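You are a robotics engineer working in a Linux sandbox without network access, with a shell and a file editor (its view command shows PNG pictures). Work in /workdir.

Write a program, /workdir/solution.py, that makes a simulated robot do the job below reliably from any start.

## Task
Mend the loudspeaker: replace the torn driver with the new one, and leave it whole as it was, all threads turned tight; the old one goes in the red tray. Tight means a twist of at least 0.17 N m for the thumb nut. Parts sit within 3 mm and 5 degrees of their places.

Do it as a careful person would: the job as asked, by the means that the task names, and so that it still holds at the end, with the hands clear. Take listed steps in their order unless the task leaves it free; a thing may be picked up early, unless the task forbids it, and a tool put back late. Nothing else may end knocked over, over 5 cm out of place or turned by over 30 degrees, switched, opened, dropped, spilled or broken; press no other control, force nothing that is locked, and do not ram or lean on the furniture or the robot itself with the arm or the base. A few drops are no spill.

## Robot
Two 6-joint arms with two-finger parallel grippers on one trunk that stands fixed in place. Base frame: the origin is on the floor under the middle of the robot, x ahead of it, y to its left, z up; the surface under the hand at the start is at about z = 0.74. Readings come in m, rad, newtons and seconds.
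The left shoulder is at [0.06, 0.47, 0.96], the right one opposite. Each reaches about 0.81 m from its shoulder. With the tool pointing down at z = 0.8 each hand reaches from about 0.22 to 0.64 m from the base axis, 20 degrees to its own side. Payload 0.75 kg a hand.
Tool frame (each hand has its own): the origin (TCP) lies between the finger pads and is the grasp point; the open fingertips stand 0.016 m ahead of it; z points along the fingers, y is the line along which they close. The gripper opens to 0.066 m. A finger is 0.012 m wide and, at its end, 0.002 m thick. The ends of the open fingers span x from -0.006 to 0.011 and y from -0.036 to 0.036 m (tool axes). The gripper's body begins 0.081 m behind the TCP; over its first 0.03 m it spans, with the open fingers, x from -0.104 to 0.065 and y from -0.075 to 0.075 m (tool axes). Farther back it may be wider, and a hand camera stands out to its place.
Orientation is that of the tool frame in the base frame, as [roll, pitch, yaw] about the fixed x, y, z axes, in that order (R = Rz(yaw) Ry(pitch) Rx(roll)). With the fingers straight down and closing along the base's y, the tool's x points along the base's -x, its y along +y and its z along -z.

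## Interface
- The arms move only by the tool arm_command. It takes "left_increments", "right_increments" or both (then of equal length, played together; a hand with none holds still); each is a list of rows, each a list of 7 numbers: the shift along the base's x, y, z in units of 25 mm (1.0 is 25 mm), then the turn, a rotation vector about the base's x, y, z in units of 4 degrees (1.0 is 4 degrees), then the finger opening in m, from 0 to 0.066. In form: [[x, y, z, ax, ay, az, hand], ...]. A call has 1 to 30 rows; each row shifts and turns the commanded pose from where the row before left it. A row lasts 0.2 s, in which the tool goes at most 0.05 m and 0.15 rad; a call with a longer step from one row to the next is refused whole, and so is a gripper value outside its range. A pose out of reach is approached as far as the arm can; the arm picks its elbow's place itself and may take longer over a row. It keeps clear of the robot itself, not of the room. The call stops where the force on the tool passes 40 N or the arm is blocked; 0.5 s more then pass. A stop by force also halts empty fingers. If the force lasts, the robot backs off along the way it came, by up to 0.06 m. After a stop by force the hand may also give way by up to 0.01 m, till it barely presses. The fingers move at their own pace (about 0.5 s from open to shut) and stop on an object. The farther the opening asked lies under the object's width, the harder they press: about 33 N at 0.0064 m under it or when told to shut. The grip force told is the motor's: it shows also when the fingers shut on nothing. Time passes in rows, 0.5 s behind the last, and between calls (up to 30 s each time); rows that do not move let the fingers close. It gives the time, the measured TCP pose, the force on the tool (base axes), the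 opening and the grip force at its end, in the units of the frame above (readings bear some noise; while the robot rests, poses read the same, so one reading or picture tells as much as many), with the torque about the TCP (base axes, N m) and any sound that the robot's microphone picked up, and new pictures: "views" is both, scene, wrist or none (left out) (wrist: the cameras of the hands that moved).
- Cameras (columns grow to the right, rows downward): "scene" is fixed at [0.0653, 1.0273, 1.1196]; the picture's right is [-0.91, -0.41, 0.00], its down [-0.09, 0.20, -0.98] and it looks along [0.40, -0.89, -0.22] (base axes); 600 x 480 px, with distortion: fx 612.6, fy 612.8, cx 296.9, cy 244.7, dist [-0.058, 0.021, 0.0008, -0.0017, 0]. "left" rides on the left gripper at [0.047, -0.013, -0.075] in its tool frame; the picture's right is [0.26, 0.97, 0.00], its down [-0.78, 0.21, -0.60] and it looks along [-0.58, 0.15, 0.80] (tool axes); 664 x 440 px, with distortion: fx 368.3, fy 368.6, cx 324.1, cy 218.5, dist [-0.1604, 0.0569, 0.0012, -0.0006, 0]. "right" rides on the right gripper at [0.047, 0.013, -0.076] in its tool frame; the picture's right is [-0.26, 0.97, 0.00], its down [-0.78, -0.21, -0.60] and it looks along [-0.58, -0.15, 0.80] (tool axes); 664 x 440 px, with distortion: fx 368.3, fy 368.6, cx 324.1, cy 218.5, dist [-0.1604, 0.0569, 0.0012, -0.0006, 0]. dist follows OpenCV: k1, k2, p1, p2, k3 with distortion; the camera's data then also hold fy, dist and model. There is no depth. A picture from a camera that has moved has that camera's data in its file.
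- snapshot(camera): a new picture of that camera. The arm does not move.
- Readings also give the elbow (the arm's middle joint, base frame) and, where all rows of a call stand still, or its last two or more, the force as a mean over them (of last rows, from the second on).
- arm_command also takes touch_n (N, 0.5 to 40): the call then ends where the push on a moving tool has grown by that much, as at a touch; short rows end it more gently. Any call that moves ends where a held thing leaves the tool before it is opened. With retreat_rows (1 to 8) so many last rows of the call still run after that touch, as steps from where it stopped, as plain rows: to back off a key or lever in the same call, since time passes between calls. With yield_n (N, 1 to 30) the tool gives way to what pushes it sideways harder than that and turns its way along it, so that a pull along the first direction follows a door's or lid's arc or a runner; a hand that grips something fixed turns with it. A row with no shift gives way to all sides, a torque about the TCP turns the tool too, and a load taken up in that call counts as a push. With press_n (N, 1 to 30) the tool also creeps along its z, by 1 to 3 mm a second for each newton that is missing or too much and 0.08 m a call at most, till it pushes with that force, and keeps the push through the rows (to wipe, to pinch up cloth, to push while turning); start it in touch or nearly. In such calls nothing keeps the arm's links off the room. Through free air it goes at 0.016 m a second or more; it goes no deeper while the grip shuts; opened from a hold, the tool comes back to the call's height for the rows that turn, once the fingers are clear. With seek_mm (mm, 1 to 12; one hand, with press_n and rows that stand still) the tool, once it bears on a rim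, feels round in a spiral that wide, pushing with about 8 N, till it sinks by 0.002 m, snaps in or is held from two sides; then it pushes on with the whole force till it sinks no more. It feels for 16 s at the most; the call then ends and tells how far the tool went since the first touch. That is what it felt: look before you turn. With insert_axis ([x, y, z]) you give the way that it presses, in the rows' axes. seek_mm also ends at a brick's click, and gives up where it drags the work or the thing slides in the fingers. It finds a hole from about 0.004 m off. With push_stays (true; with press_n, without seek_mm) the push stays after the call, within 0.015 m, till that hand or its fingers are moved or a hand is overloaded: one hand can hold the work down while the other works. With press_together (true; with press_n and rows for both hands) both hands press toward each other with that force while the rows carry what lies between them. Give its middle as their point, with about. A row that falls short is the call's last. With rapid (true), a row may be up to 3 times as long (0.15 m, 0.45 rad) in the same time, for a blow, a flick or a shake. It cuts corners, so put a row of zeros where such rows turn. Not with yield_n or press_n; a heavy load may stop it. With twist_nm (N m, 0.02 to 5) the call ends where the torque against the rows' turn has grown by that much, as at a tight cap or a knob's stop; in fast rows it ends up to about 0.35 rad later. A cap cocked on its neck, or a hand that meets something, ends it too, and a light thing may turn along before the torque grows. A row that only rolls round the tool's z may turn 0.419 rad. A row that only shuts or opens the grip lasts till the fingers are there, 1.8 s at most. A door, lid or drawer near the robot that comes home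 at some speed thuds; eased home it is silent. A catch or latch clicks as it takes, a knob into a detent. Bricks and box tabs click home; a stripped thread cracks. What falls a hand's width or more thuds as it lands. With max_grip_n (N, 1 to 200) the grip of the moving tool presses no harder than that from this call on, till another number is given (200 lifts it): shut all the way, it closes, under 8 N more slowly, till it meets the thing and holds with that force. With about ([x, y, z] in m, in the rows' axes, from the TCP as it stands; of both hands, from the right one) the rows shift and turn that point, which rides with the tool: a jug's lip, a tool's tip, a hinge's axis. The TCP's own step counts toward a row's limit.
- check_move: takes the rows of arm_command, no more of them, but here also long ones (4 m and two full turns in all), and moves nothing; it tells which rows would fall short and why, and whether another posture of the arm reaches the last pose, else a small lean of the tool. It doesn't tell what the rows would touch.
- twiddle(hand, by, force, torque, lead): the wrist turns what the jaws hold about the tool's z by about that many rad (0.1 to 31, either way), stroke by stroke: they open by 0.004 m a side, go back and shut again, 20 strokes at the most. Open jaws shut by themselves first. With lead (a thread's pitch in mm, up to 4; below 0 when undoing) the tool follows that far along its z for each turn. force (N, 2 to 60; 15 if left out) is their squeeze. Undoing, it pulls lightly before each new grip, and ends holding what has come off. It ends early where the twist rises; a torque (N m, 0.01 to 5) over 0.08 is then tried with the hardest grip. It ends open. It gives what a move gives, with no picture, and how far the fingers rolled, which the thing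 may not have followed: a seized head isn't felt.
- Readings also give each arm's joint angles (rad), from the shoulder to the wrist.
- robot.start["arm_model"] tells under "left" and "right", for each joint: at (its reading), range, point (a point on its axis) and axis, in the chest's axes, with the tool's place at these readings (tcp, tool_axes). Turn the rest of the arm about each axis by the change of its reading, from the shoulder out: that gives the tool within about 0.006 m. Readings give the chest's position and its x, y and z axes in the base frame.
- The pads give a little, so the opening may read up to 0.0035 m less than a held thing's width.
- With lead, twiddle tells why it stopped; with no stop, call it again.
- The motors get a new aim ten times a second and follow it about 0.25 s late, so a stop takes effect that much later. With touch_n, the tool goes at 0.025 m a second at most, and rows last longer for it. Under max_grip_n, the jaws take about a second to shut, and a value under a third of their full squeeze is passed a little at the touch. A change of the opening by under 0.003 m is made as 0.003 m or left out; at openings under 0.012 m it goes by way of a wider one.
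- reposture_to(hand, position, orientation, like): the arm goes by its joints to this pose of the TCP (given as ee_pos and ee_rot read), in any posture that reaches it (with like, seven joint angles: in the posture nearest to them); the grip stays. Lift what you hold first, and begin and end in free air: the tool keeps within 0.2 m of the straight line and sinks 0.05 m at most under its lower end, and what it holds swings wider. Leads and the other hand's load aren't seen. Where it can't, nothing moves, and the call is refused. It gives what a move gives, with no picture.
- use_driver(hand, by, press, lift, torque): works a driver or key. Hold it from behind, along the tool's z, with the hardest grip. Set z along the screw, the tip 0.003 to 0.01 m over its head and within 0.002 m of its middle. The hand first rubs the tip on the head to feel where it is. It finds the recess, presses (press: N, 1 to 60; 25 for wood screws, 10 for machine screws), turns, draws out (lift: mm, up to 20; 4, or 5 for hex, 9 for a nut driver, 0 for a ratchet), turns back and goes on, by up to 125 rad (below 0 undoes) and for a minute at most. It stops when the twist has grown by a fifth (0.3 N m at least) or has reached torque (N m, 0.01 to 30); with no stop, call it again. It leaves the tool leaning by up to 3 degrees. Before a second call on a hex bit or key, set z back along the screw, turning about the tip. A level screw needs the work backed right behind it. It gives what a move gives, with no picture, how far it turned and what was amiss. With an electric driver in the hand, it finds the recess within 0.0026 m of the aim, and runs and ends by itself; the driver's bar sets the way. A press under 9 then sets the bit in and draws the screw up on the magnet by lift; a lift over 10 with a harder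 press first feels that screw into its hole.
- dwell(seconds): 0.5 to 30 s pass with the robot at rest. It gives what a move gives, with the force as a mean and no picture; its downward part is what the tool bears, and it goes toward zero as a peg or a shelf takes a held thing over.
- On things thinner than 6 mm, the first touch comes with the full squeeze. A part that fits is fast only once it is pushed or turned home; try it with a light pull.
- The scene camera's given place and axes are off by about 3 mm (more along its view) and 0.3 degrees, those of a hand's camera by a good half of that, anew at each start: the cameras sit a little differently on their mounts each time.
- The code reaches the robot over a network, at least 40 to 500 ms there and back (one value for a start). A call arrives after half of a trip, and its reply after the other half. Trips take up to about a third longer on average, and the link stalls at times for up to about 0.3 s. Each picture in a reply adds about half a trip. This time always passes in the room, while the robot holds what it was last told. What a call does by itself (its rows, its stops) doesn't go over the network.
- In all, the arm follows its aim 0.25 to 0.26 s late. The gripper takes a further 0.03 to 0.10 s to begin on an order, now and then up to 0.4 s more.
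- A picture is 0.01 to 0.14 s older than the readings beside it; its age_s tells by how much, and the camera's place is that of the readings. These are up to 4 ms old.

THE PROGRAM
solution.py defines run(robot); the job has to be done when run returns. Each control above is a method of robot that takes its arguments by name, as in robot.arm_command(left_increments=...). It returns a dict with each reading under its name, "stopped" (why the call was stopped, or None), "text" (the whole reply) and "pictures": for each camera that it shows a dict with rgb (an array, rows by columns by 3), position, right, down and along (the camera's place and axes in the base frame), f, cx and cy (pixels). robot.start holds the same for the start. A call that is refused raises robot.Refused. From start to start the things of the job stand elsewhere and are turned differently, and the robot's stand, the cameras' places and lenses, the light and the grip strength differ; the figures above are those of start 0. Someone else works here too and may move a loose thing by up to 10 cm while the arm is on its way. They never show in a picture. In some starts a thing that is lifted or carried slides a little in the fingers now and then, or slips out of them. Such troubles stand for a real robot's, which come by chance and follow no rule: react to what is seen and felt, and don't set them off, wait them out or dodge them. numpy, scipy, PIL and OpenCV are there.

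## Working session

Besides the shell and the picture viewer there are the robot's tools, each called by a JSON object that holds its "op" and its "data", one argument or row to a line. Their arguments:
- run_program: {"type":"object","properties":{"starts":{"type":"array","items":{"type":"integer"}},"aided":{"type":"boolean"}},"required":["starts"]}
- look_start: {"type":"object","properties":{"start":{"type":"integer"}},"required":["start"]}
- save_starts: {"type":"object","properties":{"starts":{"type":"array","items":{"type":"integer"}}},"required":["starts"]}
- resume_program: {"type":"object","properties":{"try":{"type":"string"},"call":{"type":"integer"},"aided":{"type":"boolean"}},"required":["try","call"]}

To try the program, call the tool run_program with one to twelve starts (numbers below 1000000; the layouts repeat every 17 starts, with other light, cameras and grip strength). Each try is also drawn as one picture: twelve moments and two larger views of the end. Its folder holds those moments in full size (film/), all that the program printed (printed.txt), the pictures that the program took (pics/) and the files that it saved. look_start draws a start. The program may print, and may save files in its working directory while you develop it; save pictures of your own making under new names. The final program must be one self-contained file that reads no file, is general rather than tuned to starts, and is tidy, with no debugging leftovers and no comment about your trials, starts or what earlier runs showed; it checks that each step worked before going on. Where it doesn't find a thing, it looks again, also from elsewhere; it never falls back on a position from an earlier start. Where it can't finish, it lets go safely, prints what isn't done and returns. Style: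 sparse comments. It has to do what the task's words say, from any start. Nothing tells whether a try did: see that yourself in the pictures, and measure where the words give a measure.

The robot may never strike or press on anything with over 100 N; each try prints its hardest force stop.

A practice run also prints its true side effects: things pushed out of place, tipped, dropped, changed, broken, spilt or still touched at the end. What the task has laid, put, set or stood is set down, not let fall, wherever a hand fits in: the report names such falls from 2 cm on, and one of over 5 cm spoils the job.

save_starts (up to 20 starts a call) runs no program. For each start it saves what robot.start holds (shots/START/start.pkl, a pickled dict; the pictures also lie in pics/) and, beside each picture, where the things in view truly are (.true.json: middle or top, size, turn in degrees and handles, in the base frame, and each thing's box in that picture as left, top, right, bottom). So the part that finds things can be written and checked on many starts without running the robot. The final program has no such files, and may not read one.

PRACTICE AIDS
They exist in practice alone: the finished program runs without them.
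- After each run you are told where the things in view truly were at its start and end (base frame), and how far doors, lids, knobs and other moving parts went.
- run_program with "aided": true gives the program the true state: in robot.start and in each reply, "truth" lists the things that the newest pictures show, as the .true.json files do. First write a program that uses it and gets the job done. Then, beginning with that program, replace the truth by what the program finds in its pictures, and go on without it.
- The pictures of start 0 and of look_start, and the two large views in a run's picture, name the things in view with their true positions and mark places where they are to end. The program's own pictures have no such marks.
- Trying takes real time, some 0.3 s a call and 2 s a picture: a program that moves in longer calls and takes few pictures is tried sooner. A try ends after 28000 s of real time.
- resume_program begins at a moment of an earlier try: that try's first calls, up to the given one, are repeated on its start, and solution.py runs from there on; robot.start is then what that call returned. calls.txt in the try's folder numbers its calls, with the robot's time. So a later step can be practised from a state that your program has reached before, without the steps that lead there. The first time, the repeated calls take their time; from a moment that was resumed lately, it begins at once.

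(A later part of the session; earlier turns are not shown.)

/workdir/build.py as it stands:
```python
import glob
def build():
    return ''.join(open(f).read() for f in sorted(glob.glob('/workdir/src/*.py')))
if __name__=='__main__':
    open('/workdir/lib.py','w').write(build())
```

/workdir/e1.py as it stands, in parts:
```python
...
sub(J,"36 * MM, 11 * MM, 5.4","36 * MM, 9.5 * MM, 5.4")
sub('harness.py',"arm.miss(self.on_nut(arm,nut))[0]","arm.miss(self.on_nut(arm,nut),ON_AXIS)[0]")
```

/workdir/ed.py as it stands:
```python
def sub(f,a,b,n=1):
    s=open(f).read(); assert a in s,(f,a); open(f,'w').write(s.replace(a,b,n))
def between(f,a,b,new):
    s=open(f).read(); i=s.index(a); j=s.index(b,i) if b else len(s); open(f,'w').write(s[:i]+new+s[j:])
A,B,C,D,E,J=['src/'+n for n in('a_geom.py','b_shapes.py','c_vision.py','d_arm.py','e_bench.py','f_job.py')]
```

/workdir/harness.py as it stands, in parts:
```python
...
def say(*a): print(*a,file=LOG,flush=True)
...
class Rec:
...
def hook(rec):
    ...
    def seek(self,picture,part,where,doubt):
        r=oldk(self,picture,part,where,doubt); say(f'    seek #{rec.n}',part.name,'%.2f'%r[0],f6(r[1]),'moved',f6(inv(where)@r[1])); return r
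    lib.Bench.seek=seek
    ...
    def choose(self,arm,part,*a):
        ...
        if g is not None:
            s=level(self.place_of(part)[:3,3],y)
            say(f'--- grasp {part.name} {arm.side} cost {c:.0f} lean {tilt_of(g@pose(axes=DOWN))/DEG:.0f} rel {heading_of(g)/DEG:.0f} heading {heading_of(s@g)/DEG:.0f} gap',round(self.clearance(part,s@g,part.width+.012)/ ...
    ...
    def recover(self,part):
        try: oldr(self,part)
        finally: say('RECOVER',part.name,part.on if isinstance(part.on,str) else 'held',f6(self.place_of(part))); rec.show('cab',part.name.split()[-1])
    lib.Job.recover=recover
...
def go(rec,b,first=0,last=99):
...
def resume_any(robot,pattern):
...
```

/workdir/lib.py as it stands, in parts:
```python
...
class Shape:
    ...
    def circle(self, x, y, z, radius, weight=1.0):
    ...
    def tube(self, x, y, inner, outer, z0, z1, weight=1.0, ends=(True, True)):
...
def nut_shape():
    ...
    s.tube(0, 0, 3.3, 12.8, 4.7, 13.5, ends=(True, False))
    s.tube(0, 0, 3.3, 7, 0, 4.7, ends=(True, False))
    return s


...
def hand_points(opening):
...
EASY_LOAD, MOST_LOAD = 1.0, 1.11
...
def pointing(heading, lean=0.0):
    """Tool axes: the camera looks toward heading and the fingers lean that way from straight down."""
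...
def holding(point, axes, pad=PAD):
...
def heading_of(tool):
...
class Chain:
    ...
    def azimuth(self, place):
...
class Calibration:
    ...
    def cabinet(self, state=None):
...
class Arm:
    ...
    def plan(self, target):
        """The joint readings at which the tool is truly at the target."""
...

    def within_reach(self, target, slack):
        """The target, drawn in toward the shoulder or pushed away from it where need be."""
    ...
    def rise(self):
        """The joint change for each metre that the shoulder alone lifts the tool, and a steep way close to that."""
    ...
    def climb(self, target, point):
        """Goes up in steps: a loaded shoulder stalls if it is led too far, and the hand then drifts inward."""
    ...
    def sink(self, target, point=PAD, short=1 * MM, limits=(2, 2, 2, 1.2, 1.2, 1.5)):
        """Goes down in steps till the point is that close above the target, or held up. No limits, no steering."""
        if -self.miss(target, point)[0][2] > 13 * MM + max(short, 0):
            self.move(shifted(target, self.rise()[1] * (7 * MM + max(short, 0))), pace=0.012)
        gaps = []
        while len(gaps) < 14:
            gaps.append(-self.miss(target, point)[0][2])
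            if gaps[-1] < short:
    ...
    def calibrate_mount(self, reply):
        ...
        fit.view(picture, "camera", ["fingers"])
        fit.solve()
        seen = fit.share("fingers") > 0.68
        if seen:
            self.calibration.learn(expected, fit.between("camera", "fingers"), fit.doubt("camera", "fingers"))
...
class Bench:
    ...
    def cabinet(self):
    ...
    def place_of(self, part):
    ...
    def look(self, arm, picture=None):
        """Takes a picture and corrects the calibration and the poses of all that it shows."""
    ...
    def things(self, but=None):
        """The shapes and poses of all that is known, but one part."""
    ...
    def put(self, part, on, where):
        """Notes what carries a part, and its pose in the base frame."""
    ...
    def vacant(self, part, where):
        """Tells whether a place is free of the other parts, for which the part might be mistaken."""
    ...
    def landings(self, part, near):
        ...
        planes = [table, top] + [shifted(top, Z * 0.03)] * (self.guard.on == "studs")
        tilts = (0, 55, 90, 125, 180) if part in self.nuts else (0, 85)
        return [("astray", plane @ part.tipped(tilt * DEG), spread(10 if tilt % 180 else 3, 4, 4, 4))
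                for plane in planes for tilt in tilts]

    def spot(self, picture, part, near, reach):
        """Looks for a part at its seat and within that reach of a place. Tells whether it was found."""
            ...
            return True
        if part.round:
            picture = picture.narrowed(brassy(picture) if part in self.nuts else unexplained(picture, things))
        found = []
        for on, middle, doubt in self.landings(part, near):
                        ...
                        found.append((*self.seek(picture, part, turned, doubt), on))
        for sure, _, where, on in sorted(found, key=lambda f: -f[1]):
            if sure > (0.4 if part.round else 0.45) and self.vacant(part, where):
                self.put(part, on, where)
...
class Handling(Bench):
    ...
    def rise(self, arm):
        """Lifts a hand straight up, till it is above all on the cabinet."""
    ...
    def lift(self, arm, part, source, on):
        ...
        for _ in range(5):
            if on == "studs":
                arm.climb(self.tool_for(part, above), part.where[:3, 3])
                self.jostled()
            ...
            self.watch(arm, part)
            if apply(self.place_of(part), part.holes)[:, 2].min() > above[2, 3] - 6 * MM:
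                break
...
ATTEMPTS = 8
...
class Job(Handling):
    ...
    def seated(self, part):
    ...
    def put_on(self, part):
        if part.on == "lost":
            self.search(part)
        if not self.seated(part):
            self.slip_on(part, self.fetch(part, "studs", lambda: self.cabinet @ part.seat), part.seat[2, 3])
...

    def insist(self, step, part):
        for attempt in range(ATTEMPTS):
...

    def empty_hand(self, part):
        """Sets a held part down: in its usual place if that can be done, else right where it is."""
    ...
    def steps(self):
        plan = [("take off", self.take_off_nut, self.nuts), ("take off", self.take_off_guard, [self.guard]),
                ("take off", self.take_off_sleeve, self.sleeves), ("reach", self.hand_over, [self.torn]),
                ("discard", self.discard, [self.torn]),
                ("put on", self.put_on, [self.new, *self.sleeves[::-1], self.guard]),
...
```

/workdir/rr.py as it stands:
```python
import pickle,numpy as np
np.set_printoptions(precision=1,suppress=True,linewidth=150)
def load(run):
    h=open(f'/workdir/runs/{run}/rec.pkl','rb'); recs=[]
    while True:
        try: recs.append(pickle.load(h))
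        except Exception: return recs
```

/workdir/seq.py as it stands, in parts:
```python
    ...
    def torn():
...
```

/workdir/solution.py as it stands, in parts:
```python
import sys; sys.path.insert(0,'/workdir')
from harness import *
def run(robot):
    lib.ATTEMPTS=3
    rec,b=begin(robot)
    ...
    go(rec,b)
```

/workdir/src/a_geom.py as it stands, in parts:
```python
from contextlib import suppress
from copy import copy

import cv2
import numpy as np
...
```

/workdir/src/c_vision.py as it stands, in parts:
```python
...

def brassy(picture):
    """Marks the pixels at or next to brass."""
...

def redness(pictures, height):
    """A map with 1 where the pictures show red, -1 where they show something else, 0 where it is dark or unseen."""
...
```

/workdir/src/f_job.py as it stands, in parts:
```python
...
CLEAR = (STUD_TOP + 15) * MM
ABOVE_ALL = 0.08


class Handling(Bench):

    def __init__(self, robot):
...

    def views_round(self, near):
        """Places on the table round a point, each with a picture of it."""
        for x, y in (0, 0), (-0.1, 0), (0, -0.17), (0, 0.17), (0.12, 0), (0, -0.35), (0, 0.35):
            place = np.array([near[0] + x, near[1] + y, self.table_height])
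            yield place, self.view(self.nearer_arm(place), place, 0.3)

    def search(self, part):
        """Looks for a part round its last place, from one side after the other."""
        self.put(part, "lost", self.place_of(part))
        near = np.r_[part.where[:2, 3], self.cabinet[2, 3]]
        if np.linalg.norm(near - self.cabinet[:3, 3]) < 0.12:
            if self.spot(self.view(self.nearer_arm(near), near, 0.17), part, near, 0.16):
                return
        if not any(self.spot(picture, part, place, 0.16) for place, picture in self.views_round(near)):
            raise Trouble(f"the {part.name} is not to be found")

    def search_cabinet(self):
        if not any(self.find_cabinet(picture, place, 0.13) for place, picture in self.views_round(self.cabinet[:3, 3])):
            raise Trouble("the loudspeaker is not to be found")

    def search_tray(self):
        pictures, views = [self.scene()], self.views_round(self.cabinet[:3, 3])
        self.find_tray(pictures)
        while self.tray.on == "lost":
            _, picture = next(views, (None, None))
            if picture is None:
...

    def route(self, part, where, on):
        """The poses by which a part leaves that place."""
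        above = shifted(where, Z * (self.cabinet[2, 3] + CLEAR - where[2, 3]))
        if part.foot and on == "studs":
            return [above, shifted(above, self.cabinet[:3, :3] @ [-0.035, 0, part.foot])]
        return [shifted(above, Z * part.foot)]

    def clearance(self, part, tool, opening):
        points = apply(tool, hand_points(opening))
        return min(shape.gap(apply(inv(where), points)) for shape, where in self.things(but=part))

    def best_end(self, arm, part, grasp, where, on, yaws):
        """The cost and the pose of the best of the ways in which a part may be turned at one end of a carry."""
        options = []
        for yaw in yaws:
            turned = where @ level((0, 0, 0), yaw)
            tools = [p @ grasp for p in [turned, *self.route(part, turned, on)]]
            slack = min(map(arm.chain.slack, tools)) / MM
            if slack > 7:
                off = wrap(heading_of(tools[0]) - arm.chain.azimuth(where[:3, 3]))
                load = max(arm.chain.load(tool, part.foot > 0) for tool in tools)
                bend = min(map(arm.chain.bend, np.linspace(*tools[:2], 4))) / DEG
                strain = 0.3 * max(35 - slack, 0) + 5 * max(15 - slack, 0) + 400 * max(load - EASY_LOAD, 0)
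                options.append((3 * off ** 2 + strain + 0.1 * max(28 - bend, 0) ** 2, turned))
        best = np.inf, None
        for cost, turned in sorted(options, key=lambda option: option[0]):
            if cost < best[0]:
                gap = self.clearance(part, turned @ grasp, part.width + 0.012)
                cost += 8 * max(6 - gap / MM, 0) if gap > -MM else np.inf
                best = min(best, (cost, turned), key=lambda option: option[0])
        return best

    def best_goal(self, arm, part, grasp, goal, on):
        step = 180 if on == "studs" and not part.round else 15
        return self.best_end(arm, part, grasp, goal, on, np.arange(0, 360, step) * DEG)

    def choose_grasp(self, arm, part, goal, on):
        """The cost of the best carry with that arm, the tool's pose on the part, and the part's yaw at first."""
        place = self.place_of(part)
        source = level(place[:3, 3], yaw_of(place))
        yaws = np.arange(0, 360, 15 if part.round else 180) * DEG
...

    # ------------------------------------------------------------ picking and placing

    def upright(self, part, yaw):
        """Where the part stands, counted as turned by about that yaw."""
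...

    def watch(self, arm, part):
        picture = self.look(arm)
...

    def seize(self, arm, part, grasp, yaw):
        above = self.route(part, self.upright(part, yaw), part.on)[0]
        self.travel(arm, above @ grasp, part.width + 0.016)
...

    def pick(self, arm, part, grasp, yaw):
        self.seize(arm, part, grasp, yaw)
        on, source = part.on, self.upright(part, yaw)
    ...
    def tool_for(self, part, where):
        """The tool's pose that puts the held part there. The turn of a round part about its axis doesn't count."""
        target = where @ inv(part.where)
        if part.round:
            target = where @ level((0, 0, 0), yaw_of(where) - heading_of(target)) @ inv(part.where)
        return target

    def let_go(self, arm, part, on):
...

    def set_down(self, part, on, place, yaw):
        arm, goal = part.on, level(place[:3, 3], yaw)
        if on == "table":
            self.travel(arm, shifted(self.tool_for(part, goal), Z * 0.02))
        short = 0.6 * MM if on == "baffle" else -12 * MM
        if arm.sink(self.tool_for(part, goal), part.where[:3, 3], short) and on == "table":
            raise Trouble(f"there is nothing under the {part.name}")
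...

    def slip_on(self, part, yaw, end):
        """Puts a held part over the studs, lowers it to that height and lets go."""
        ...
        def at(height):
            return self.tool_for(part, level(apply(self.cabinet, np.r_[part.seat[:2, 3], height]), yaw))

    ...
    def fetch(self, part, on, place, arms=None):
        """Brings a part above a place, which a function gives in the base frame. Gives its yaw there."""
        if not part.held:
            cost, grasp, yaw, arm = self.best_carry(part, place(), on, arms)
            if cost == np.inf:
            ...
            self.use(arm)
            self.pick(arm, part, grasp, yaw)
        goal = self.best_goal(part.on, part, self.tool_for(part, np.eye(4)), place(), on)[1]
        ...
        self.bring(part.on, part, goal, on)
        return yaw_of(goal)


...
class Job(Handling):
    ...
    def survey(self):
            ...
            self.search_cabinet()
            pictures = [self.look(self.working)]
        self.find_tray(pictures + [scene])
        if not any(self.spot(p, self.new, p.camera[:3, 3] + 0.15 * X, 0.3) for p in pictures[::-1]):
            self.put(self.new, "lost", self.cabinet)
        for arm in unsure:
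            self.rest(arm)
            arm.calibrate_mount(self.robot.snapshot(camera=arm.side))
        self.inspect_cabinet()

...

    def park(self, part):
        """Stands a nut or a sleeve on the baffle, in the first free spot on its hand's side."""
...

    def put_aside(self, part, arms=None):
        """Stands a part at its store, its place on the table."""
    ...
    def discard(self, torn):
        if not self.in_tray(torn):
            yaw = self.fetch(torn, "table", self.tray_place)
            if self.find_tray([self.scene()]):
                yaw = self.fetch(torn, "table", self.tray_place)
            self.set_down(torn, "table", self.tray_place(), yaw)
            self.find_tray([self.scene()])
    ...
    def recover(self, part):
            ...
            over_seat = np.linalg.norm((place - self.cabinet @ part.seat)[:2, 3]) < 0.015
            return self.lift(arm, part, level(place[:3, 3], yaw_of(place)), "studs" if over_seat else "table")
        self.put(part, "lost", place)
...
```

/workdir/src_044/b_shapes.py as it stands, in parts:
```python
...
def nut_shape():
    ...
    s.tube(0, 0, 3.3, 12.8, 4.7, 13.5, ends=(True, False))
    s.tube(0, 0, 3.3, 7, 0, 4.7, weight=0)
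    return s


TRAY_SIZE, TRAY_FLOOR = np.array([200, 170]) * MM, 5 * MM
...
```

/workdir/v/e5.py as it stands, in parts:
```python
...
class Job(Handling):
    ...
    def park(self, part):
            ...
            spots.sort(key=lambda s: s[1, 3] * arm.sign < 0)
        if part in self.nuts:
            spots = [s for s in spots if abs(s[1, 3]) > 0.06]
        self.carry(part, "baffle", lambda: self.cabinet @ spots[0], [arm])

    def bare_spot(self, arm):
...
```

View /workdir/v/m.png

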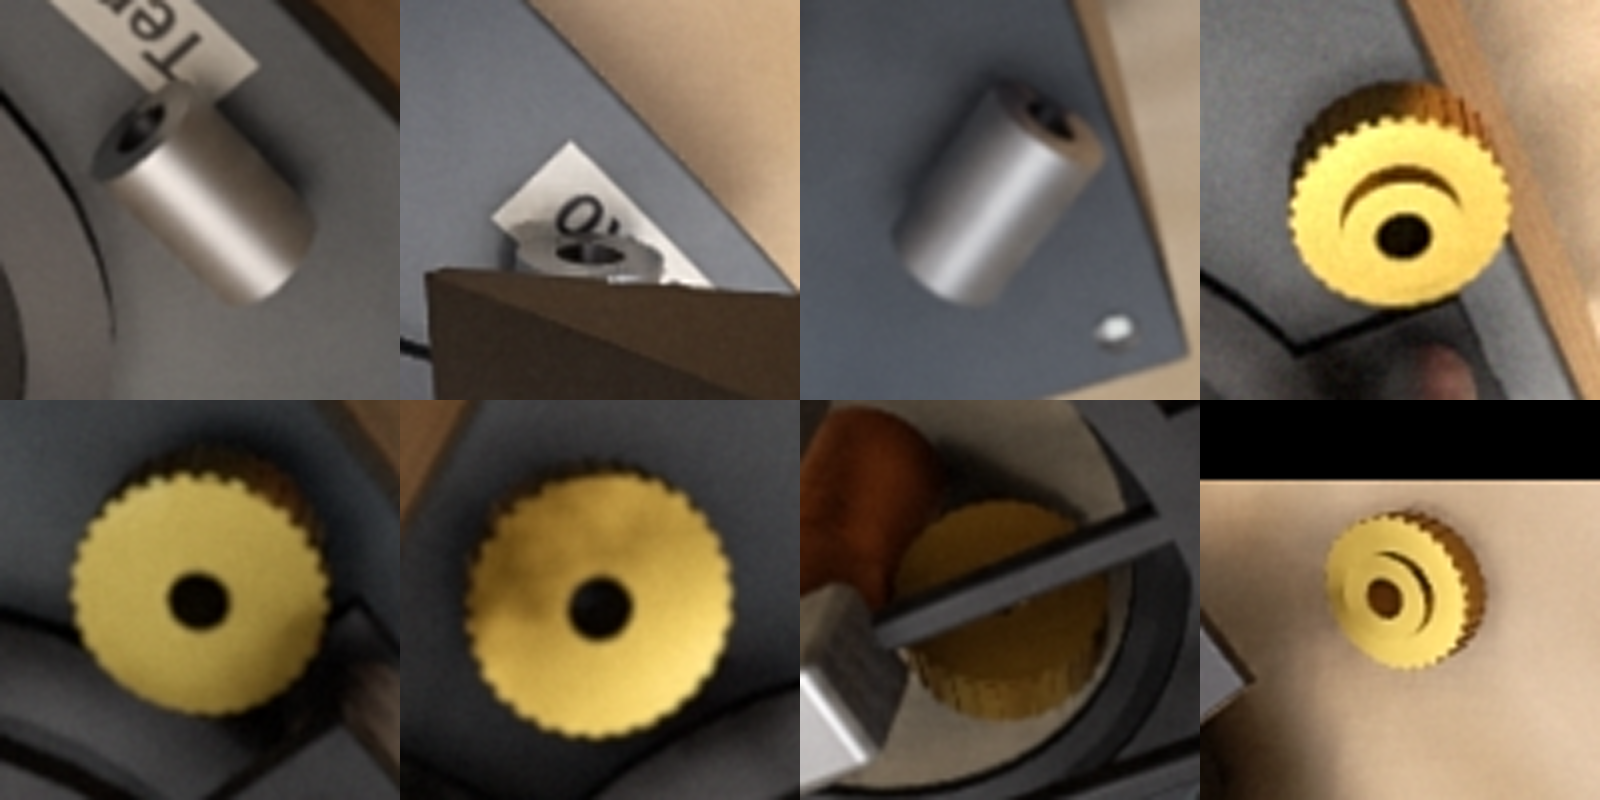

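```bash
cd /workdir && python3 - <<'E'
from ed import *
sub(B,"    s.tube(0, 0, 3.3, 7, 0, 4.7, ends=(True, False))\n","    s.tube(0, 0, 3.3, 7, 0, 4.7, weight=0)\n    s.circle(0, 0, 4.7, 7.1, 2.0)\n    s.circle(0, 0, 0, 3.3, 2.0)\n")
between(C,'def brassy(','def redness(','''def brassy(picture, but):
    """Marks the pixels at or next to brass, save those about the given places."""
    hues = np.log(cv2.GaussianBlur(picture.soft, (0, 0), 1.0)) @ np.array([[0, -1], [1, 2], [-1, -1]])
    brass = (hues - np.median(hues, axis=(0, 1)) > 0.2).all(2).astype(np.uint8)
    for place in but:
        seen = apply(inv(picture.camera), place)
        if seen[2] > 0.03:
            u, v = picture.project(seen[None])[0]
            cv2.circle(brass, (int(u), int(v)), int(17 * MM * picture.focal[0] / seen[2]), 0, -1)
    return cv2.dilate(brass, np.ones((7, 7), np.uint8))


''')
sub(E,'''        fit.solve()
        found, sought = fit.support[part.name]
        return found / (sought + 10), found - 0.35 * sought, fit.poses[part.name]''','''        score = fit.solve()
        found, sought = fit.support[part.name]
        return found / (sought + 10), score - 0.35 * sought, fit.poses[part.name]''')
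sub(E,'''        if part.round:
            picture = picture.narrowed(brassy(picture) if part in self.nuts else unexplained(picture, things))
''','''        if part in self.nuts:
            known = [apply(self.place_of(nut), nut.hold) for nut in self.nuts if nut.on != "lost"]
            picture = picture.narrowed(brassy(picture, but=known))
''')
sub(E,"spread(10 if tilt % 180 else 3, 4, 4, 4)","spread(8 if tilt % 180 else 3, 4, 4, 4)")
E
python3 build.py; time OMP_NUM_THREADS=1 python3 t46.py 0 1 2 3 4 5 8 10 11
```

```text
044_start48 #96 left nut True astray 14s  truth [-31.  74.   7.]t180 [ -1. -69.  38.]t0
     0.72 60 [-26.  76.   3.] t179
     0.72 59 [-26.  76.   3.] t179
     0.57 28 [-29.  76.   4.] t3
     0.57 28 [-29.  76.   4.] t3
044_start48 #99 left nut True astray 13s  truth [-31.  74.   7.]t180 [ -2. -69.  38.]t0
     0.75 52 [-27.  76.   3.] t179
     0.74 43 [-26.  76.   2.] t179
     0.59 28 [-29.  76.   4.] t2
     0.59 28 [-29.  76.   4.] t2
044_start48 #214 left sleeve True astray 7s  truth [-67.  27.   7.]t90 [ -2. -70.  15.]t0
     0.57 18 [-81. -14.  14.] t86
     0.48 9 [-32.  72.   9.] t2
     0.37 4 [-15.  -5.  12.] t2
     0.24 2 [-66. 119. -98.] t0
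044_start49 #134 right nut False lost 25s  truth [-58.  64.   6.]t0 [-113. -215. -104.]t180
     0.33 2 [180. 348. -94.] t122
     0.31 1 [175. 347. -98.] t126
     0.29 1 [180. 349. -96.] t122
     0.28 -0 [178. 357. -97.] t88
044_start49 #136 right nut False lost 17s  truth [-58.  64.   7.]t0 [-113. -215. -103.]t180
     0.34 2 [177. 347. -99.] t95
     0.31 1 [177. 343. -98.] t125
     0.30 1 [184. 355. -96.] t88
     0.27 -0 [180. 345. -97.] t126
044_start49 #138 right nut True astray 20s  truth [-58.  64.   7.]t0 [-112. -215. -103.]t180
     0.65 31 [-108. -217. -107.] t179
     0.65 31 [-108. -217. -106.] t179
     0.57 21 [-109. -216. -105.] t1
     0.57 21 [-109. -216. -105.] t1
044_start49 #394 right sleeve True astray 7s  truth [-75.  29.  11.]t0 [-68. -10.   9.]t81
     0.71 37 [-71.  30.  12.] t0 taken
     0.54 14 [ 65. -76.   9.] t90
     0.47 7 [-72.  52.  17.] t84
     0.00 0 [ 64. -73. -98.] t0
044_start49 #397 right sleeve True astray 8s  truth [-75.  28.  11.]t0 [-67. -10.   9.]t81
     0.64 19 [-69. -21.   8.] t91
     0.35 1 [-54. -71.   7.] t0
     0.19 0 [ -96.  -10. -102.] t86
     0.30 -1 [ -9. -11.  14.] t0
044_start50 #200 left sleeve True astray 7s  truth [46. 73.  8.]t90 [ -1. -63.  16.]t0
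     0.45 5 [ 0. 70.  3.] t95
     0.35 2 [-2. 70.  5.] t83
     0.00 0 [ 146.   70. -101.] t85
     0.14 -2 [ 62. 234. -99.] t0
044_start57 #188 left sleeve True astray 7s  truth [-38.  42.  10.]t74 [ -5. -72.  15.]t0
     0.56 17 [-81. -14.  13.] t87
     0.42 6 [-15.  -5.  13.] t1
     0.19 1 [ -62.  117. -101.] t85
     0.04 -6 [ -74.  151. -102.] t85
044_start55 #531 left nut True astray 8s  truth [-25.  71.   7.]t0 [ -0. -63.  38.]t0
     0.56 31 [-23.  68.   9.] t1
     0.48 19 [-22.  65.  12.] t49
     0.47 18 [-22.  64.  11.] t48
     0.44 17 [-22.  66.   8.] t178
044_start56 #65 left nut True astray 6s  truth [ 45. 344. -96.]t90 [  2. -67.  39.]t0
     0.47 9 [234. 246. -95.] t92
     0.45 8 [235. 245. -96.] t93
     0.44 7 [233. 249. -98.] t87
     0.44 7 [232. 244. -94.] t120
044_start56 #72 left nut False lost 25s  truth [ 44. 344. -97.]t90 [  2. -66.  38.]t0
     0.35 3 [ 47. 344. -98.] t58
     0.33 2 [235. 304. -96.] t88
     0.31 1 [-60.  70.  44.] t125
     0.26 0 [-56.  80.  37.] t1
044_start56 #75 left nut False lost 16s  truth [ 44. 345. -96.]t90 [  2. -66.  39.]t0
     0.37 4 [247. 204. -96.] t90
     0.37 4 [247. 204. -96.] t90
     0.37 4 [245. 204. -95.] t90
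     0.38 4 [238. 209. -97.] t125
044_start47 #470 right nut True astray 29s  truth [-55.  65.   7.]t0 [-38. -70.   7.]t0
     0.58 37 [-36. -66.   9.] t2
     0.70 27 [-35. -64.   7.] t20
     0.48 23 [-35. -65.   7.] t175
     0.47 22 [-35. -65.   7.] t175
real	1m56.613s
user	3m34.138s
sys	0m0.499s
```

```bash
cd /workdir && python3 - <<'E'
from ed import *
sub(E,'''        for sure, _, where, on in sorted(found, key=lambda f: -f[1]):
            if sure > (0.4 if part.round else 0.45) and self.vacant(part, where):''','''        for sure, evidence, where, on in sorted(found, key=lambda f: -f[1]):
            if sure > 0.45 and evidence > least and self.vacant(part, where):''')
sub(E,"def spot(self, picture, part, near, reach):","def spot(self, picture, part, near, reach, least=0):")
sub(E,"tilts = (0, 55, 90, 125, 180) if part in self.nuts else (0, 85)","tilts = (0, 55, 90, 125, 180) if part in self.nuts else (0,)")
sub(D,'''    def within_reach(''','''    def allows(self, target):
        """Tells whether the wrist's joints keep off their ends there."""
        return (np.abs(self.plan(target)[3:] - [0, 0.18, 0]) < [2.8, 1.9, 2.9]).all()

    def within_reach(''')
between(J,'    def views_round(','    def search_cabinet(','''    def views_round(self, near):
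        """Places on the table round a point, each with a picture of it."""
        for x, y in ROUND_ABOUT:
            place = np.array([near[0] + x, near[1] + y, self.table_height])
            yield place, self.view(self.nearer_arm(place), place, 0.3)

    def confirm(self, part):
        """Takes a close look at where a part is thought to be. Tells whether it is there."""
        self.put(part, "lost", self.place_of(part))
        place = part.where[:3, 3]
        return self.spot(self.view(self.nearer_arm(place), place, 0.15), part, place, 0.05, least=12)

    def search(self, part):
        """Looks for a part round its last place, from one side after the other."""
        self.put(part, "lost", self.place_of(part))
        near = np.r_[part.where[:2, 3], self.cabinet[2, 3]]
        views = self.views_round(near)
        if np.linalg.norm(near - self.cabinet[:3, 3]) < 0.12:
            views = chain([(near, self.view(self.nearer_arm(near), near, 0.17))], views)
        for place, picture in views:
            if self.spot(picture, part, place, 0.2) and (part.on != "astray" or self.confirm(part)):
                return
        raise Trouble(f"the {part.name} is not to be found")

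''')
sub(A,'from copy import copy\n','from copy import copy\nfrom itertools import chain\n')
sub(J,'ABOVE_ALL = 0.08\n','''ABOVE_ALL = 0.08
ROUND_ABOUT = [(0, 0), (-0.1, 0), (0, -0.17), (0, 0.17), (0.12, 0), (0, -0.35), (0, 0.35),
               (0.1, -0.27), (0.1, 0.27), (-0.12, -0.27), (-0.12, 0.27)]
TIPPED = 18 * DEG
''')
between(J,'    def route(','    # ------------------------------------------------------------ picking and','''    def route(self, part, where, on):
        """The poses by which a part leaves that place. A tipped part needs room to be turned over."""
        above = shifted(where, Z * (self.cabinet[2, 3] + CLEAR - where[2, 3]))
        if part.foot and on != "table":
            return [above, shifted(above, self.cabinet[:3, :3] @ [-0.035, 0, part.foot])]
        return [shifted(above, Z * (part.foot + 0.08 * (tilt_of(where) > TIPPED)))]

    def clearance(self, part, tool, opening):
        points = apply(tool, hand_points(opening))
        return min(points[:, 2].min() - self.table_height,
                   *(shape.gap(apply(inv(where), points)) for shape, where in self.things(but=part)))

    def best_end(self, arm, part, grasp, poses, on):
        """The cost and the pose of the best of the ways in which a part may be turned at one end of a carry."""
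        options = []
        for turned in poses:
            tools = [p @ grasp for p in [turned, *self.route(part, turned, on)]]
            slack = min(map(arm.chain.slack, tools)) / MM
            if slack > 7:
                off = wrap(heading_of(tools[0]) - arm.chain.azimuth(turned[:3, 3]))
                load = max(arm.chain.load(tool, part.foot > 0) for tool in tools)
                bend = min(map(arm.chain.bend, np.linspace(*tools[:2], 4))) / DEG
                strain = 0.3 * max(35 - slack, 0) + 5 * max(15 - slack, 0) + 400 * max(load - EASY_LOAD, 0)
                options.append((3 * off ** 2 + strain + 0.1 * max(28 - bend, 0) ** 2, turned))
        best = np.inf, None
        for cost, turned in sorted(options, key=lambda option: option[0]):
            if cost < best[0]:
                gap = self.clearance(part, turned @ grasp, part.width + 0.012)
                if gap > -MM and (on != "astray" or arm.allows(turned @ grasp)):
                    best = min(best, (cost + 8 * max(6 - gap / MM, 0), turned), key=lambda option: option[0])
        return best

    def best_goal(self, arm, part, grasp, goal, on):
        yaws = np.arange(0, 360, 180 if on == "studs" and not part.round else 15) * DEG
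        return self.best_end(arm, part, grasp, [pose(goal[:3, 3], turn(Z * yaw) @ goal[:3, :3]) for yaw in yaws], on)

    def choose_grasp(self, arm, part, goal, on):
        """The cost of the best carry with that arm, the tool's pose on the part, and the part's pose at first."""
        source = self.stance(part)
        poses = [source @ level((0, 0, 0), yaw * DEG) for yaw in range(0, 360, 15 if part.round else 180)]
        tipped = round(tilt_of(source) / (90 * DEG)) * 90
        best = np.inf, None, None
        for lean in sorted(range(-50 if tipped else 0, 54, 2), key=abs):
            for heading in part.headings * -arm.sign if abs(lean) < best[0] else []:
                grasp = holding(part.hold, pointing(heading, (tipped + lean) * DEG))
                cost, turned = self.best_end(arm, part, grasp, poses, part.on)
                cost += abs(lean) + (10 * abs(heading) if on == "studs" else 0)
                if cost < best[0]:
                    cost += self.best_goal(arm, part, grasp, goal, on)[0]
                    best = min(best, (cost, grasp, turned), key=lambda option: option[0])
        return best

''')
between(J,'    def upright(','    def watch(','''    def stance(self, part, like=None):
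        """Where the part stands, counted as turned about its own axis like another pose."""
        place = self.place_of(part)
        if tilt_of(place) < (5 * DEG if part.on == "astray" else 2 * TIPPED):
            place = level(place[:3, 3], yaw_of(place))
        by = 0 if like is None else yaw_of(inv(place) @ like)
        return place @ level((0, 0, 0), by if part.round else by - wrap(by, np.pi))

''')
s=open(J).read()
s=s.replace("self.upright(part, yaw)","self.stance(part, like)").replace("def seize(self, arm, part, grasp, yaw)","def seize(self, arm, part, grasp, like)").replace("def pick(self, arm, part, grasp, yaw)","def pick(self, arm, part, grasp, like)").replace("self.seize(arm, part, grasp, yaw)","self.seize(arm, part, grasp, like)")
open(J,'w').write(s)
sub(J,'''        target = where @ inv(part.where)
        if part.round:
            target = where @ level((0, 0, 0), yaw_of(where) - heading_of(target)) @ inv(part.where)
        return target
''','''        grasp = inv(part.where)
        return where @ level((0, 0, 0), -heading_of(grasp) * part.round) @ grasp
''')
sub(J,'''    def set_down(self, part, on, place, yaw):
        arm, goal = part.on, level(place[:3, 3], yaw)
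        if on == "table":''','''    def set_down(self, part, on, place, axes):
        arm, goal = part.on, pose(place[:3, 3], axes)
        if on != "baffle":''')
sub(J,'''        if arm.sink(self.tool_for(part, goal), part.where[:3, 3], short) and on == "table":''','''        if arm.sink(self.tool_for(part, goal), part.where[:3, 3], short) and on != "baffle":''')
sub(J,"def slip_on(self, part, yaw, end):","def slip_on(self, part, axes, end):")
sub(J,"level(apply(self.cabinet, np.r_[part.seat[:2, 3], height]), yaw))","pose(apply(self.cabinet, np.r_[part.seat[:2, 3], height]), axes))")
sub(J,"Gives its yaw there.","Gives its axes there.")
sub(J,"cost, grasp, yaw, arm = self.best_carry","cost, grasp, like, arm = self.best_carry")
sub(J,"self.pick(arm, part, grasp, yaw)","self.pick(arm, part, grasp, like)")
sub(J,"        return yaw_of(goal)\n","        return goal[:3, :3]\n")
between(J,'    def park(','    def put_aside(','''    def free_spots(self, arm):
        """The free spots for a nut or a sleeve on the baffle, those on that hand's side first."""
        others = [other.where[:3, 3] for other in self.parts if other.on == "baffle"]
        spots = [np.array([x, y * side, 0]) for side in (arm.sign, -arm.sign) for x, y in SPOTS]
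        return [pose(spot) for spot in spots if all(np.linalg.norm(spot - other) > 0.035 for other in others)]

    def park(self, part):
        arm = part.on if part.held else self.nearer_arm(self.place_of(part)[:3, 3])
        spot = self.free_spots(arm)[0]
        axes = self.fetch(part, "baffle", lambda: self.cabinet @ spot, [arm])
        self.set_down(part, "baffle", self.cabinet @ spot, axes)

    def stand_up(self, part):
        """Sets a fallen nut so nearly upright that it drops on its foot. Where one turn won't do, on its side."""
        spots = [spot for spot in self.free_spots(self.arms[0]) if spot[0, 3] < 0]
        for tilt in 1.1 * TIPPED, 90 * DEG:
            goals = [spot @ part.tipped(tilt) for spot in spots]
            costs = [self.best_carry(part, self.cabinet @ goal, "astray")[0] for goal in goals]
            if min(costs) < np.inf:
                goal = goals[np.argmin(costs)]
                axes = self.fetch(part, "astray", lambda: self.cabinet @ goal)
                self.set_down(part, "astray", self.cabinet @ goal, axes)
                return self.search(part)
        raise Trouble(f"the {part.name} is out of reach")

''')
s=open(J).read()
s=s.replace('''            yaw = self.fetch(torn, "table", self.tray_place)''','''            axes = self.fetch(torn, "table", self.tray_place)''').replace('self.tray_place(), yaw)','self.tray_place(), axes)')
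open(J,'w').write(s)
sub(J,'level(place[:3, 3], yaw_of(place)), "studs" if over_seat','self.stance(part), "studs" if over_seat')
sub(J,'''            self.look(self.working)
        self.search(part)
''','''            self.look(self.working)
        self.search(part)
        for _ in range(4):
            if tilt_of(self.place_of(part)) < 2 * TIPPED:
                return
            self.stand_up(part)
        raise Trouble(f"the {part.name} would not stand up")
''')
E
python3 build.py; grep -n "yaw" src/f_job.py
```

```text
127:        yaws = np.arange(0, 360, 180 if on == "studs" and not part.round else 15) * DEG
128:        return self.best_end(arm, part, grasp, [pose(goal[:3, 3], turn(Z * yaw) @ goal[:3, :3]) for yaw in yaws], on)
133:        poses = [source @ level((0, 0, 0), yaw * DEG) for yaw in range(0, 360, 15 if part.round else 180)]
152:            place = level(place[:3, 3], yaw_of(place))
153:        by = 0 if like is None else yaw_of(inv(place) @ like)
358:        target = target @ level((0, 0, 0), yaw_of(inv(target) @ arm.tool()))
```

```bash
cd /workdir && python3 - <<'E'
from ed import *
sub(J,"above = shifted(where, Z * (self.cabinet[2, 3] + CLEAR - where[2, 3]))\n        if part.foot","above = shifted(where, Z * (self.cabinet[2, 3] + CLEAR - apply(where, part.holes)[:, 2].min()))\n        if part.foot")
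sub(J,'''            if on == "studs":
                arm.climb(''','''            if on == "studs" or on == "astray" and not part.round:
                arm.climb(''')
sub(J,"if apply(self.place_of(part), part.holes)[:, 2].min() > above[2, 3] - 6 * MM:","if (apply(above, part.holes) - apply(self.place_of(part), part.holes))[:, 2].max() < 6 * MM:")
sub(J,'''pace=0.012)
        self.watch(arm, part)
        self.rise(arm)''','''pace=0.012)
        if part.on != "astray":
            self.watch(arm, part)
        self.rise(arm)''')
sub(J,'''                return
        raise Trouble(f"the {part.name} is not to be found")''','''                return
        self.put(part, "lost", pose(near))
        raise Trouble(f"the {part.name} is not to be found")''')
sub(J,'lambda: self.cabinet @ spot, [arm])','lambda: self.cabinet @ spot, None if part.on == "astray" else [arm])')
sub(J,'''        if part.on == "lost":
            self.search(part)
        if not self.seated(part):''','''        if not self.seated(part):''')
between(J,'    def insist(','    def empty_hand(','''    def can_wait(self, step, part):
        """A nut that has fallen in under the guard is fetched once that is off."""
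        return step == self.take_off_nut and part.on in ("lost", "astray") and self.guard.on == "studs"

    def insist(self, step, part):
        for attempt in range(ATTEMPTS):
            try:
                if attempt or part.on in ("lost", "astray"):
                    self.recover(part)
                return step(part)
            except (Trouble, np.linalg.LinAlgError) as trouble:
                if attempt == ATTEMPTS - 1:
                    raise
                print(f"Trying again, as {trouble}")
                if attempt and self.can_wait(step, part):
                    return

''')
sub(J,'''                ("take off", self.take_off_sleeve, self.sleeves), ("reach", self.hand_over, [self.torn]),
                ("discard", self.discard, [self.torn]),''','''                ("gather", self.take_off_nut, self.nuts), ("take off", self.take_off_sleeve, self.sleeves),
                ("reach", self.hand_over, [self.torn]), ("discard", self.discard, [self.torn]),''')
H='harness.py'
sub(H,"say(f'    seek #{rec.n}',part.name,'%.2f'%r[0],f6(r[1]),'moved',f6(inv(where)@r[1])); return r","r[0]>.4 and say(f'    seek #{rec.n}',part.name,'%.2f %.0f'%r[:2],f6(r[2]),'tilt %.0f'%(tilt_of(r[2])/DEG),'moved',f6(inv(where)@r[2])); return r")
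sub(H,"s=level(self.place_of(part)[:3,3],y)","s=y")
sub(H,"say('RECOVER',part.name,part.on if isinstance(part.on,str) else 'held',f6(self.place_of(part)))","say('RECOVER',part.name,part.on if isinstance(part.on,str) else 'held',f6(self.place_of(part)),'tilt %.0f'%(tilt_of(self.place_of(part))/DEG))")
E
python3 build.py
cat > v/sol_rec.py <<'E'
import sys; sys.path.insert(0,'/workdir')
from harness import *
def run(robot):
    lib.ATTEMPTS=3
    rec,b=resume_any(robot,'04[4-9]_start*/ck_drop*.pkl')
    part=next(p for p in b.parts if p.held); b.put(part,'lost',b.place_of(part))
    idx=[i for i,s in enumerate(b.steps()) if s[2] is part]
    first=idx[-1] if b.torn.on=='table' else idx[0]
    b.stand_clear=lambda: None
    go(rec,b,first,first)
E
cp v/sol_rec.py solution.py
cat > t48.py <<'E'
# offline: plans for standing up a nut in given attitudes
import sys; sys.path.insert(0,'/workdir')
from t46 import *
n,b=pickle.load(open('runs/044_start48/ck_drop94.pkl','rb')); fresh(b); part=b.nuts[0]; print(b.cabinet[:3,3])
for place,tilt,yaw in [((-27,76,0),180,0),((-108,-217,-110),180,0),((45,344,-105),90,20),((60,50,0),90,0),((60,50,0),90,180),((-60,50,0),90,90),((50,150,-110),90,-60)]:
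    b.put(part,'astray',b.cabinet@level(np.array(place)*MM,yaw*DEG)@part.tipped(tilt*DEG)); print(place,tilt,yaw)
    for t in 1.1*TIPPED,90*DEG:
        for spot in [s for s in b.free_spots(b.arms[0]) if s[0,3]<0][:4]:
            t0=time.time(); goal=b.cabinet@spot@part.tipped(t); c,g,like,arm=b.best_carry(part,goal,'astray')
            if g is None: print('   ',round(t/DEG),spot[:2,3]*1000,'none','%.1fs'%(time.time()-t0)); continue
            cg,G=b.best_goal(arm,part,g,goal,'astray')
            print('   ',round(t/DEG),spot[:2,3]*1000,arm.side,'cost %.0f goal %.0f'%(c,cg),'q',arm.plan(like@g).round(1),arm.plan(G@g).round(1),'lean %.0f %.0f'%(180-tilt_of(like@g)/DEG,180-tilt_of(G@g)/DEG),'gaps %.1f %.1f'%(b.clearance(part,like@g,.037)/MM,b.clearance(part,G@g,.037)/MM),'%.1fs'%(time.time()-t0))
E
time python3 t48.py
```

```text
[ 0.5 -0.   0.9]
(-27, 76, 0) 180 0
    20 [-52.  67.] none 3.7s
    20 [-70.  28.] none 3.6s
    20 [-52. -67.] none 3.5s
    20 [-70. -28.] none 3.5s
    90 [-52.  67.] left cost 84 goal 0 q [-0.8  0.8  1.1  0.1  1.1 -2.8] [-0.8  0.6  2.  -0.1 -0.8 -0.1] lean 12 78 gaps 0.4 6.1 3.3s
    90 [-70.  28.] left cost 85 goal 1 q [-0.8  0.8  1.1  0.1  1.1 -2.8] [-1.2  0.7  1.8 -2.1  0.9 -2.6] lean 12 78 gaps 0.4 6.1 3.5s
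    90 [-52. -67.] left cost 88 goal 3 q [-0.8  0.7  1.1  0.1  1.1 -2.7] [-1.2  0.9  1.3 -1.8  0.8 -2.3] lean 14 76 gaps 0.3 5.8 3.5s
    90 [-70. -28.] left cost 88 goal 4 q [-0.8  0.8  1.1  0.1  1.1 -2.8] [-1.3  1.1  0.9 -1.4  1.4 -2. ] lean 12 78 gaps 0.4 6.1 3.6s
(-108, -217, -110) 180 0
    20 [-52.  67.] none 6.0s
    20 [-70.  28.] none 6.1s
    20 [-52. -67.] none 7.0s
    20 [-70. -28.] none 6.8s
    90 [-52.  67.] right cost 66 goal 5 q [0.6 0.5 2.  0.2 0.8 0.8] [ 1.2  0.9  1.3 -1.7  1.1  2.2] lean 12 78 gaps 0.3 5.6 6.2s
    90 [-70.  28.] right cost 69 goal 8 q [0.6 0.5 2.  0.2 0.8 0.8] [ 1.3  1.2  0.8 -1.4  1.6  2. ] lean 12 78 gaps 0.3 6.1 6.2s
    90 [-52. -67.] right cost 61 goal 0 q [0.6 0.5 2.  0.2 0.8 0.8] [ 0.8  0.5  2.2 -0.2 -1.   0.1] lean 12 78 gaps 0.3 6.1 6.3s
    90 [-70. -28.] right cost 62 goal 1 q [0.6 0.5 2.  0.2 0.8 0.8] [ 1.2  0.6  2.  -2.3  1.   2.7] lean 12 78 gaps 0.3 6.1 5.9s
(45, 344, -105) 90 20
    20 [-52.  67.] left cost 37 goal 36 q [-0.2  0.8  1.3  0.3  0.9 -0.3] [-0.7  0.6  1.9  2.4  0.7  2.7] lean 15 70 gaps 7.7 1.5 2.0s
    20 [-70.  28.] left cost 38 goal 37 q [-0.2  0.8  1.3  0.3  0.9 -0.3] [-1.2  0.7  1.8 -2.   0.8 -2.5] lean 15 70 gaps 7.7 1.5 1.9s
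    20 [-52. -67.] left cost 38 goal 37 q [-0.2  0.8  1.3  0.3  0.9 -0.3] [-1.2  0.8  1.5 -2.1  0.6 -2.4] lean 15 70 gaps 7.7 1.5 1.4s
    20 [-70. -28.] left cost 38 goal 37 q [-0.2  0.8  1.3  0.3  0.9 -0.3] [-1.2  0.8  1.5 -1.8  0.8 -2.3] lean 15 70 gaps 7.7 1.5 1.6s
    90 [-52.  67.] left cost 17 goal 0 q [-0.4  0.8  1.4 -0.2  0.7 -0.8] [-0.9  0.7  1.2  0.   1.   0. ] lean 16 16 gaps 11.4 6.4 0.5s
    90 [-70.  28.] left cost 21 goal 0 q [-0.4  0.7  1.5 -0.3  0.7 -0.9] [-1.   0.7  1.2 -0.1  0.9 -0.4] lean 20 20 gaps 11.1 6.1 0.6s
    90 [-52. -67.] left cost 61 goal 13 q [-0.5  0.7  1.8 -1.5  0.5 -2.1] [-1.2  0.9  1.  -0.7  0.8 -1.2] lean 44 44 gaps 5.6 5.2 1.2s
    90 [-70. -28.] left cost 60 goal 17 q [-0.5  0.7  1.8 -1.4  0.5 -2. ] [-1.2  0.8  1.1 -0.8  1.  -1.4] lean 42 42 gaps 9.0 4.4 1.5s
(60, 50, 0) 90 0
    20 [-52.  67.] none 1.6s
    20 [-70.  28.] none 1.7s
    20 [-52. -67.] none 1.6s
    20 [-70. -28.] none 1.9s
    90 [-52.  67.] left cost 115 goal 4 q [-0.8  0.9  0.9 -0.2  0.8 -0.9] [-0.9  0.5  1.5  0.1  0.5  0.1] lean 35 32 gaps -0.5 5.5 2.2s
    90 [-70.  28.] left cost 115 goal 4 q [-0.8  0.9  0.9 -0.2  0.8 -0.9] [-1.   0.6  1.4 -0.3  0.6 -0.6] lean 35 32 gaps -0.5 5.5 2.1s
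    90 [-52. -67.] none 1.9s
    90 [-70. -28.] left cost 161 goal 50 q [-0.8  0.9  0.9 -0.2  0.8 -0.9] [-1.1  0.8  1.1 -0.4  0.9 -1. ] lean 35 32 gaps -0.5 0.3 2.0s
(60, 50, 0) 90 180
    20 [-52.  67.] left cost 145 goal 39 q [-0.8  0.8  1.1 -0.3  0.7  2.1] [-0.8  0.5  1.6  0.5  0.5  0.8] lean 37 36 gaps -0.6 1.2 2.9s
    20 [-70.  28.] left cost 145 goal 39 q [-0.8  0.8  1.1 -0.3  0.7  2.1] [-1.   0.6  1.5 -0.4  0.5 -0.7] lean 37 36 gaps -0.6 1.2 2.9s
    20 [-52. -67.] left cost 152 goal 44 q [-0.8  0.8  1.1 -0.3  0.7  2.2] [-1.1  0.8  1.  -0.4  0.7 -0.7] lean 35 38 gaps -0.9 1.1 2.6s
    20 [-70. -28.] left cost 146 goal 40 q [-0.8  0.8  1.1 -0.3  0.7  2.1] [-1.1  0.8  1.2 -0.6  0.8 -1.1] lean 37 36 gaps -0.6 1.2 2.7s
    90 [-52.  67.] left cost 120 goal 14 q [-0.8  0.8  1.1 -0.3  0.7  2.1] [-1.1  0.7  1.3 -0.7  1.   1.6] lean 37 34 gaps -0.6 6.7 2.4s
    90 [-70.  28.] left cost 120 goal 13 q [-0.8  0.8  1.1 -0.3  0.7  2.1] [-1.1  0.8  1.2 -0.6  1.1  1.6] lean 37 34 gaps -0.6 6.7 2.3s
    90 [-52. -67.] right cost 132 goal 11 q [ 1.   0.9  0.9 -0.7  0.9 -1.6] [ 1.1  0.6  1.5 -0.8  1.1 -1.3] lean 40 38 gaps -0.8 6.7 2.4s
    90 [-70. -28.] left cost 126 goal 20 q [-0.8  0.8  1.1 -0.3  0.7  2.1] [-1.1  0.7  1.2 -0.5  0.8  2.1] lean 37 34 gaps -0.6 6.7 2.3s
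(-60, 50, 0) 90 90
    20 [-52.  67.] left cost 78 goal 41 q [-0.8  0.7  1.2  0.3  1.1 -2.1] [-1.   0.5  1.7 -1.4  0.5 -1.8] lean 20 50 gaps 5.9 1.0 5.8s
    20 [-70.  28.] left cost 78 goal 41 q [-0.8  0.7  1.2  0.3  1.1 -2.1] [-1.1  0.6  1.6 -1.3  0.6 -1.8] lean 20 50 gaps 5.9 1.0 5.3s
    20 [-52. -67.] left cost 78 goal 41 q [-0.8  0.7  1.2  0.3  1.1 -2.1] [-1.2  0.9  1.1 -0.9  0.7 -1.4] lean 20 50 gaps 5.9 1.0 4.4s
    20 [-70. -28.] left cost 78 goal 41 q [-0.8  0.7  1.2  0.3  1.1 -2.1] [-1.2  0.7  1.4 -1.1  0.7 -1.6] lean 20 50 gaps 5.9 1.0 4.7s
    90 [-52.  67.] left cost 53 goal 16 q [-0.8  0.7  1.2  0.3  1.1 -2.1] [-0.7  0.7  1.2  0.3  1.1 -2.1] lean 20 20 gaps 5.9 6.9 3.3s
    90 [-70.  28.] left cost 55 goal 17 q [-0.8  0.7  1.2  0.4  1.  -2.1] [-1.1  0.7  1.2 -0.3  1.   2. ] lean 22 22 gaps 6.5 6.9 3.5s
    90 [-52. -67.] right cost 62 goal 0 q [ 1.   0.8  1.  -0.2  1.  -0.4] [ 0.8  0.5  1.5 -0.   0.9 -0.1] lean 22 16 gaps 1.0 6.4 3.0s
    90 [-70. -28.] right cost 67 goal 2 q [ 1.   0.8  1.1 -0.2  0.9 -0.4] [ 1.   0.6  1.3 -0.3  1.   1. ] lean 23 18 gaps 0.6 6.0 3.1s
(50, 150, -110) 90 -60
    20 [-52.  67.] none 1.5s
    20 [-70.  28.] none 1.5s
    20 [-52. -67.] none 1.5s
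    20 [-70. -28.] none 1.4s
    90 [-52.  67.] left cost 49 goal 6 q [-0.5  0.9  1.3  0.8  0.6  1.2] [-0.8  0.5  1.6  0.5  0.5  0.7] lean 36 36 gaps 5.2 5.3 1.4s
    90 [-70.  28.] left cost 49 goal 5 q [-0.5  0.9  1.3  0.8  0.6  1.2] [-1.   0.6  1.5 -0.4  0.5 -0.7] lean 36 36 gaps 5.2 5.3 1.4s
    90 [-52. -67.] left cost 81 goal 25 q [-0.5  0.9  1.4  1.1  0.5  1.5] [-1.2  0.9  0.9 -0.6  0.9 -1.1] lean 42 42 gaps 4.4 5.1 1.4s
    90 [-70. -28.] left cost 65 goal 21 q [-0.5  0.9  1.3  0.9  0.5  1.3] [-1.2  0.9  1.  -0.7  1.  -1.4] lean 38 38 gaps 5.3 4.3 1.7s
real	2m50.707s
user	2m49.908s
sys	0m0.107s
```

```bash
cd /workdir && python3 - <<'E'
from ed import *
between(J,'    def stand_up(','    def put_aside(','''    def stand_up(self, part):
        """Sets a fallen nut so nearly upright that it drops on its foot. Where one turn won't do, on its side."""
        spot = self.free_spot(self.nearer_arm(self.place_of(part)[:3, 3]))
        for goal in (spot @ part.tipped(tilt * DEG) for tilt in (20, 55, 90)):
            if self.best_carry(part, self.cabinet @ goal, "astray")[0] < np.inf:
                axes = self.fetch(part, "astray", lambda: self.cabinet @ goal)
                self.set_down(part, "astray", self.cabinet @ goal, axes)
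                return self.search(part)
        raise Trouble(f"the {part.name} is out of reach")

''')
sub(J,'''    def free_spots(self, arm):
        """The free spots for a nut or a sleeve on the baffle, those on that hand's side first."""''','''    def free_spot(self, arm):
        """A spot for a nut or a sleeve on the baffle, on that hand's side if one is free there."""''')
sub(J,"return [pose(spot) for spot in spots if all(np.linalg.norm(spot - other) > 0.035 for other in others)]","return next(pose(spot) for spot in spots if all(np.linalg.norm(spot - other) > 0.035 for other in others))")
sub(J,"self.free_spots(arm)[0]","self.free_spot(arm)")
E
python3 build.py; grep -n "^94\|^ *94" runs/044_start48/calls.txt
```

```text
94:94 249.0 s snapshot
```

{"op": "resume_program", "data": {
  "try": "044_start48",
  "call": 94,
  "aided": true
}}

```text
start 48: the program crashed; ended at 301 s after 13 calls; force stops 0; side effects: none; picture: runs/045_start48/film.png
truly, at the start (base frame, m): new driver middle [0.414, -0.267, 0.774], turned -119.0 degrees; spacer sleeve middle [0.46, 0.017, 0.865], turned -90.0 degrees; spacer sleeve middle [0.46, -0.117, 0.865], turned -90.0 degrees; speaker guard middle [0.46, -0.05, 0.885], turned -90.0 degrees; thumb nut middle [0.46, 0.017, 0.888], turned -90.0 degrees; thumb nut middle [0.46, -0.117, 0.888], turned -90.0 degrees; torn driver middle [0.46, -0.05, 0.836], turned -90.0 degrees; red tray top [0.416, 0.228, 0.745], turned -99.0 degrees; loudspeaker cabinet middle [0.46, -0.05, 0.816], turned -90.0 degrees; red tray middle [0.416, 0.228, 0.754], turned -99.0 degrees
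truly, at the end (base frame, m): new driver middle [0.414, -0.267, 0.774], turned -119.0 degrees; spacer sleeve middle [0.48, 0.027, 0.865], turned -99.0 degrees; spacer sleeve middle [0.46, -0.105, 0.865], turned -99.0 degrees; speaker guard middle [0.47, -0.039, 0.885], turned -99.0 degrees; thumb nut middle [0.452, 0.041, 0.857], turned -150.0 degrees; thumb nut middle [0.46, -0.105, 0.888], turned -99.0 degrees; torn driver middle [0.47, -0.039, 0.836], turned -99.0 degrees; red tray top [0.416, 0.228, 0.745], turned -99.0 degrees; loudspeaker cabinet middle [0.47, -0.039, 0.816], turned -99.0 degrees; red tray middle [0.416, 0.228, 0.754], turned -99.0 degrees; valve tray middle [0.425, 0.145, 0.579], turned -90.0 degrees; loudspeaker leaflet middle [0.677, 0.368, 0.873], turned -90.0 degrees; fittings tray middle [0.425, -0.15, 0.578], turned -90.0 degrees
Trying again, as the left nut is out of reach
Trying again, as the left nut is out of reach
Traceback (most recent call last):
  File "solution.py", line 10, in run
    go(rec,b,first,first)
    ~~^^^^^^^^^^^^^^^^^^^
  File "/workdir/harness.py", line 104, in go
    rec.show('cab',part.name.split()[-1],*['tray']*(part is b.torn)); checkpoint(rec,b,str(i))
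                                                                      ~~~~~~~~~~^^^^^^^^^^^^^^
  File "/workdir/harness.py", line 78, in checkpoint
    pickle.dump((rec.n,b),open(f'ck_{name}.pkl','wb'))
    ~~~~~~~~~~~^^^^^^^^^^^^^^^^^^^^^^^^^^^^^^^^^^^^^^^
AttributeError: Can't get local object 'run.<locals>.<lambda>'
```

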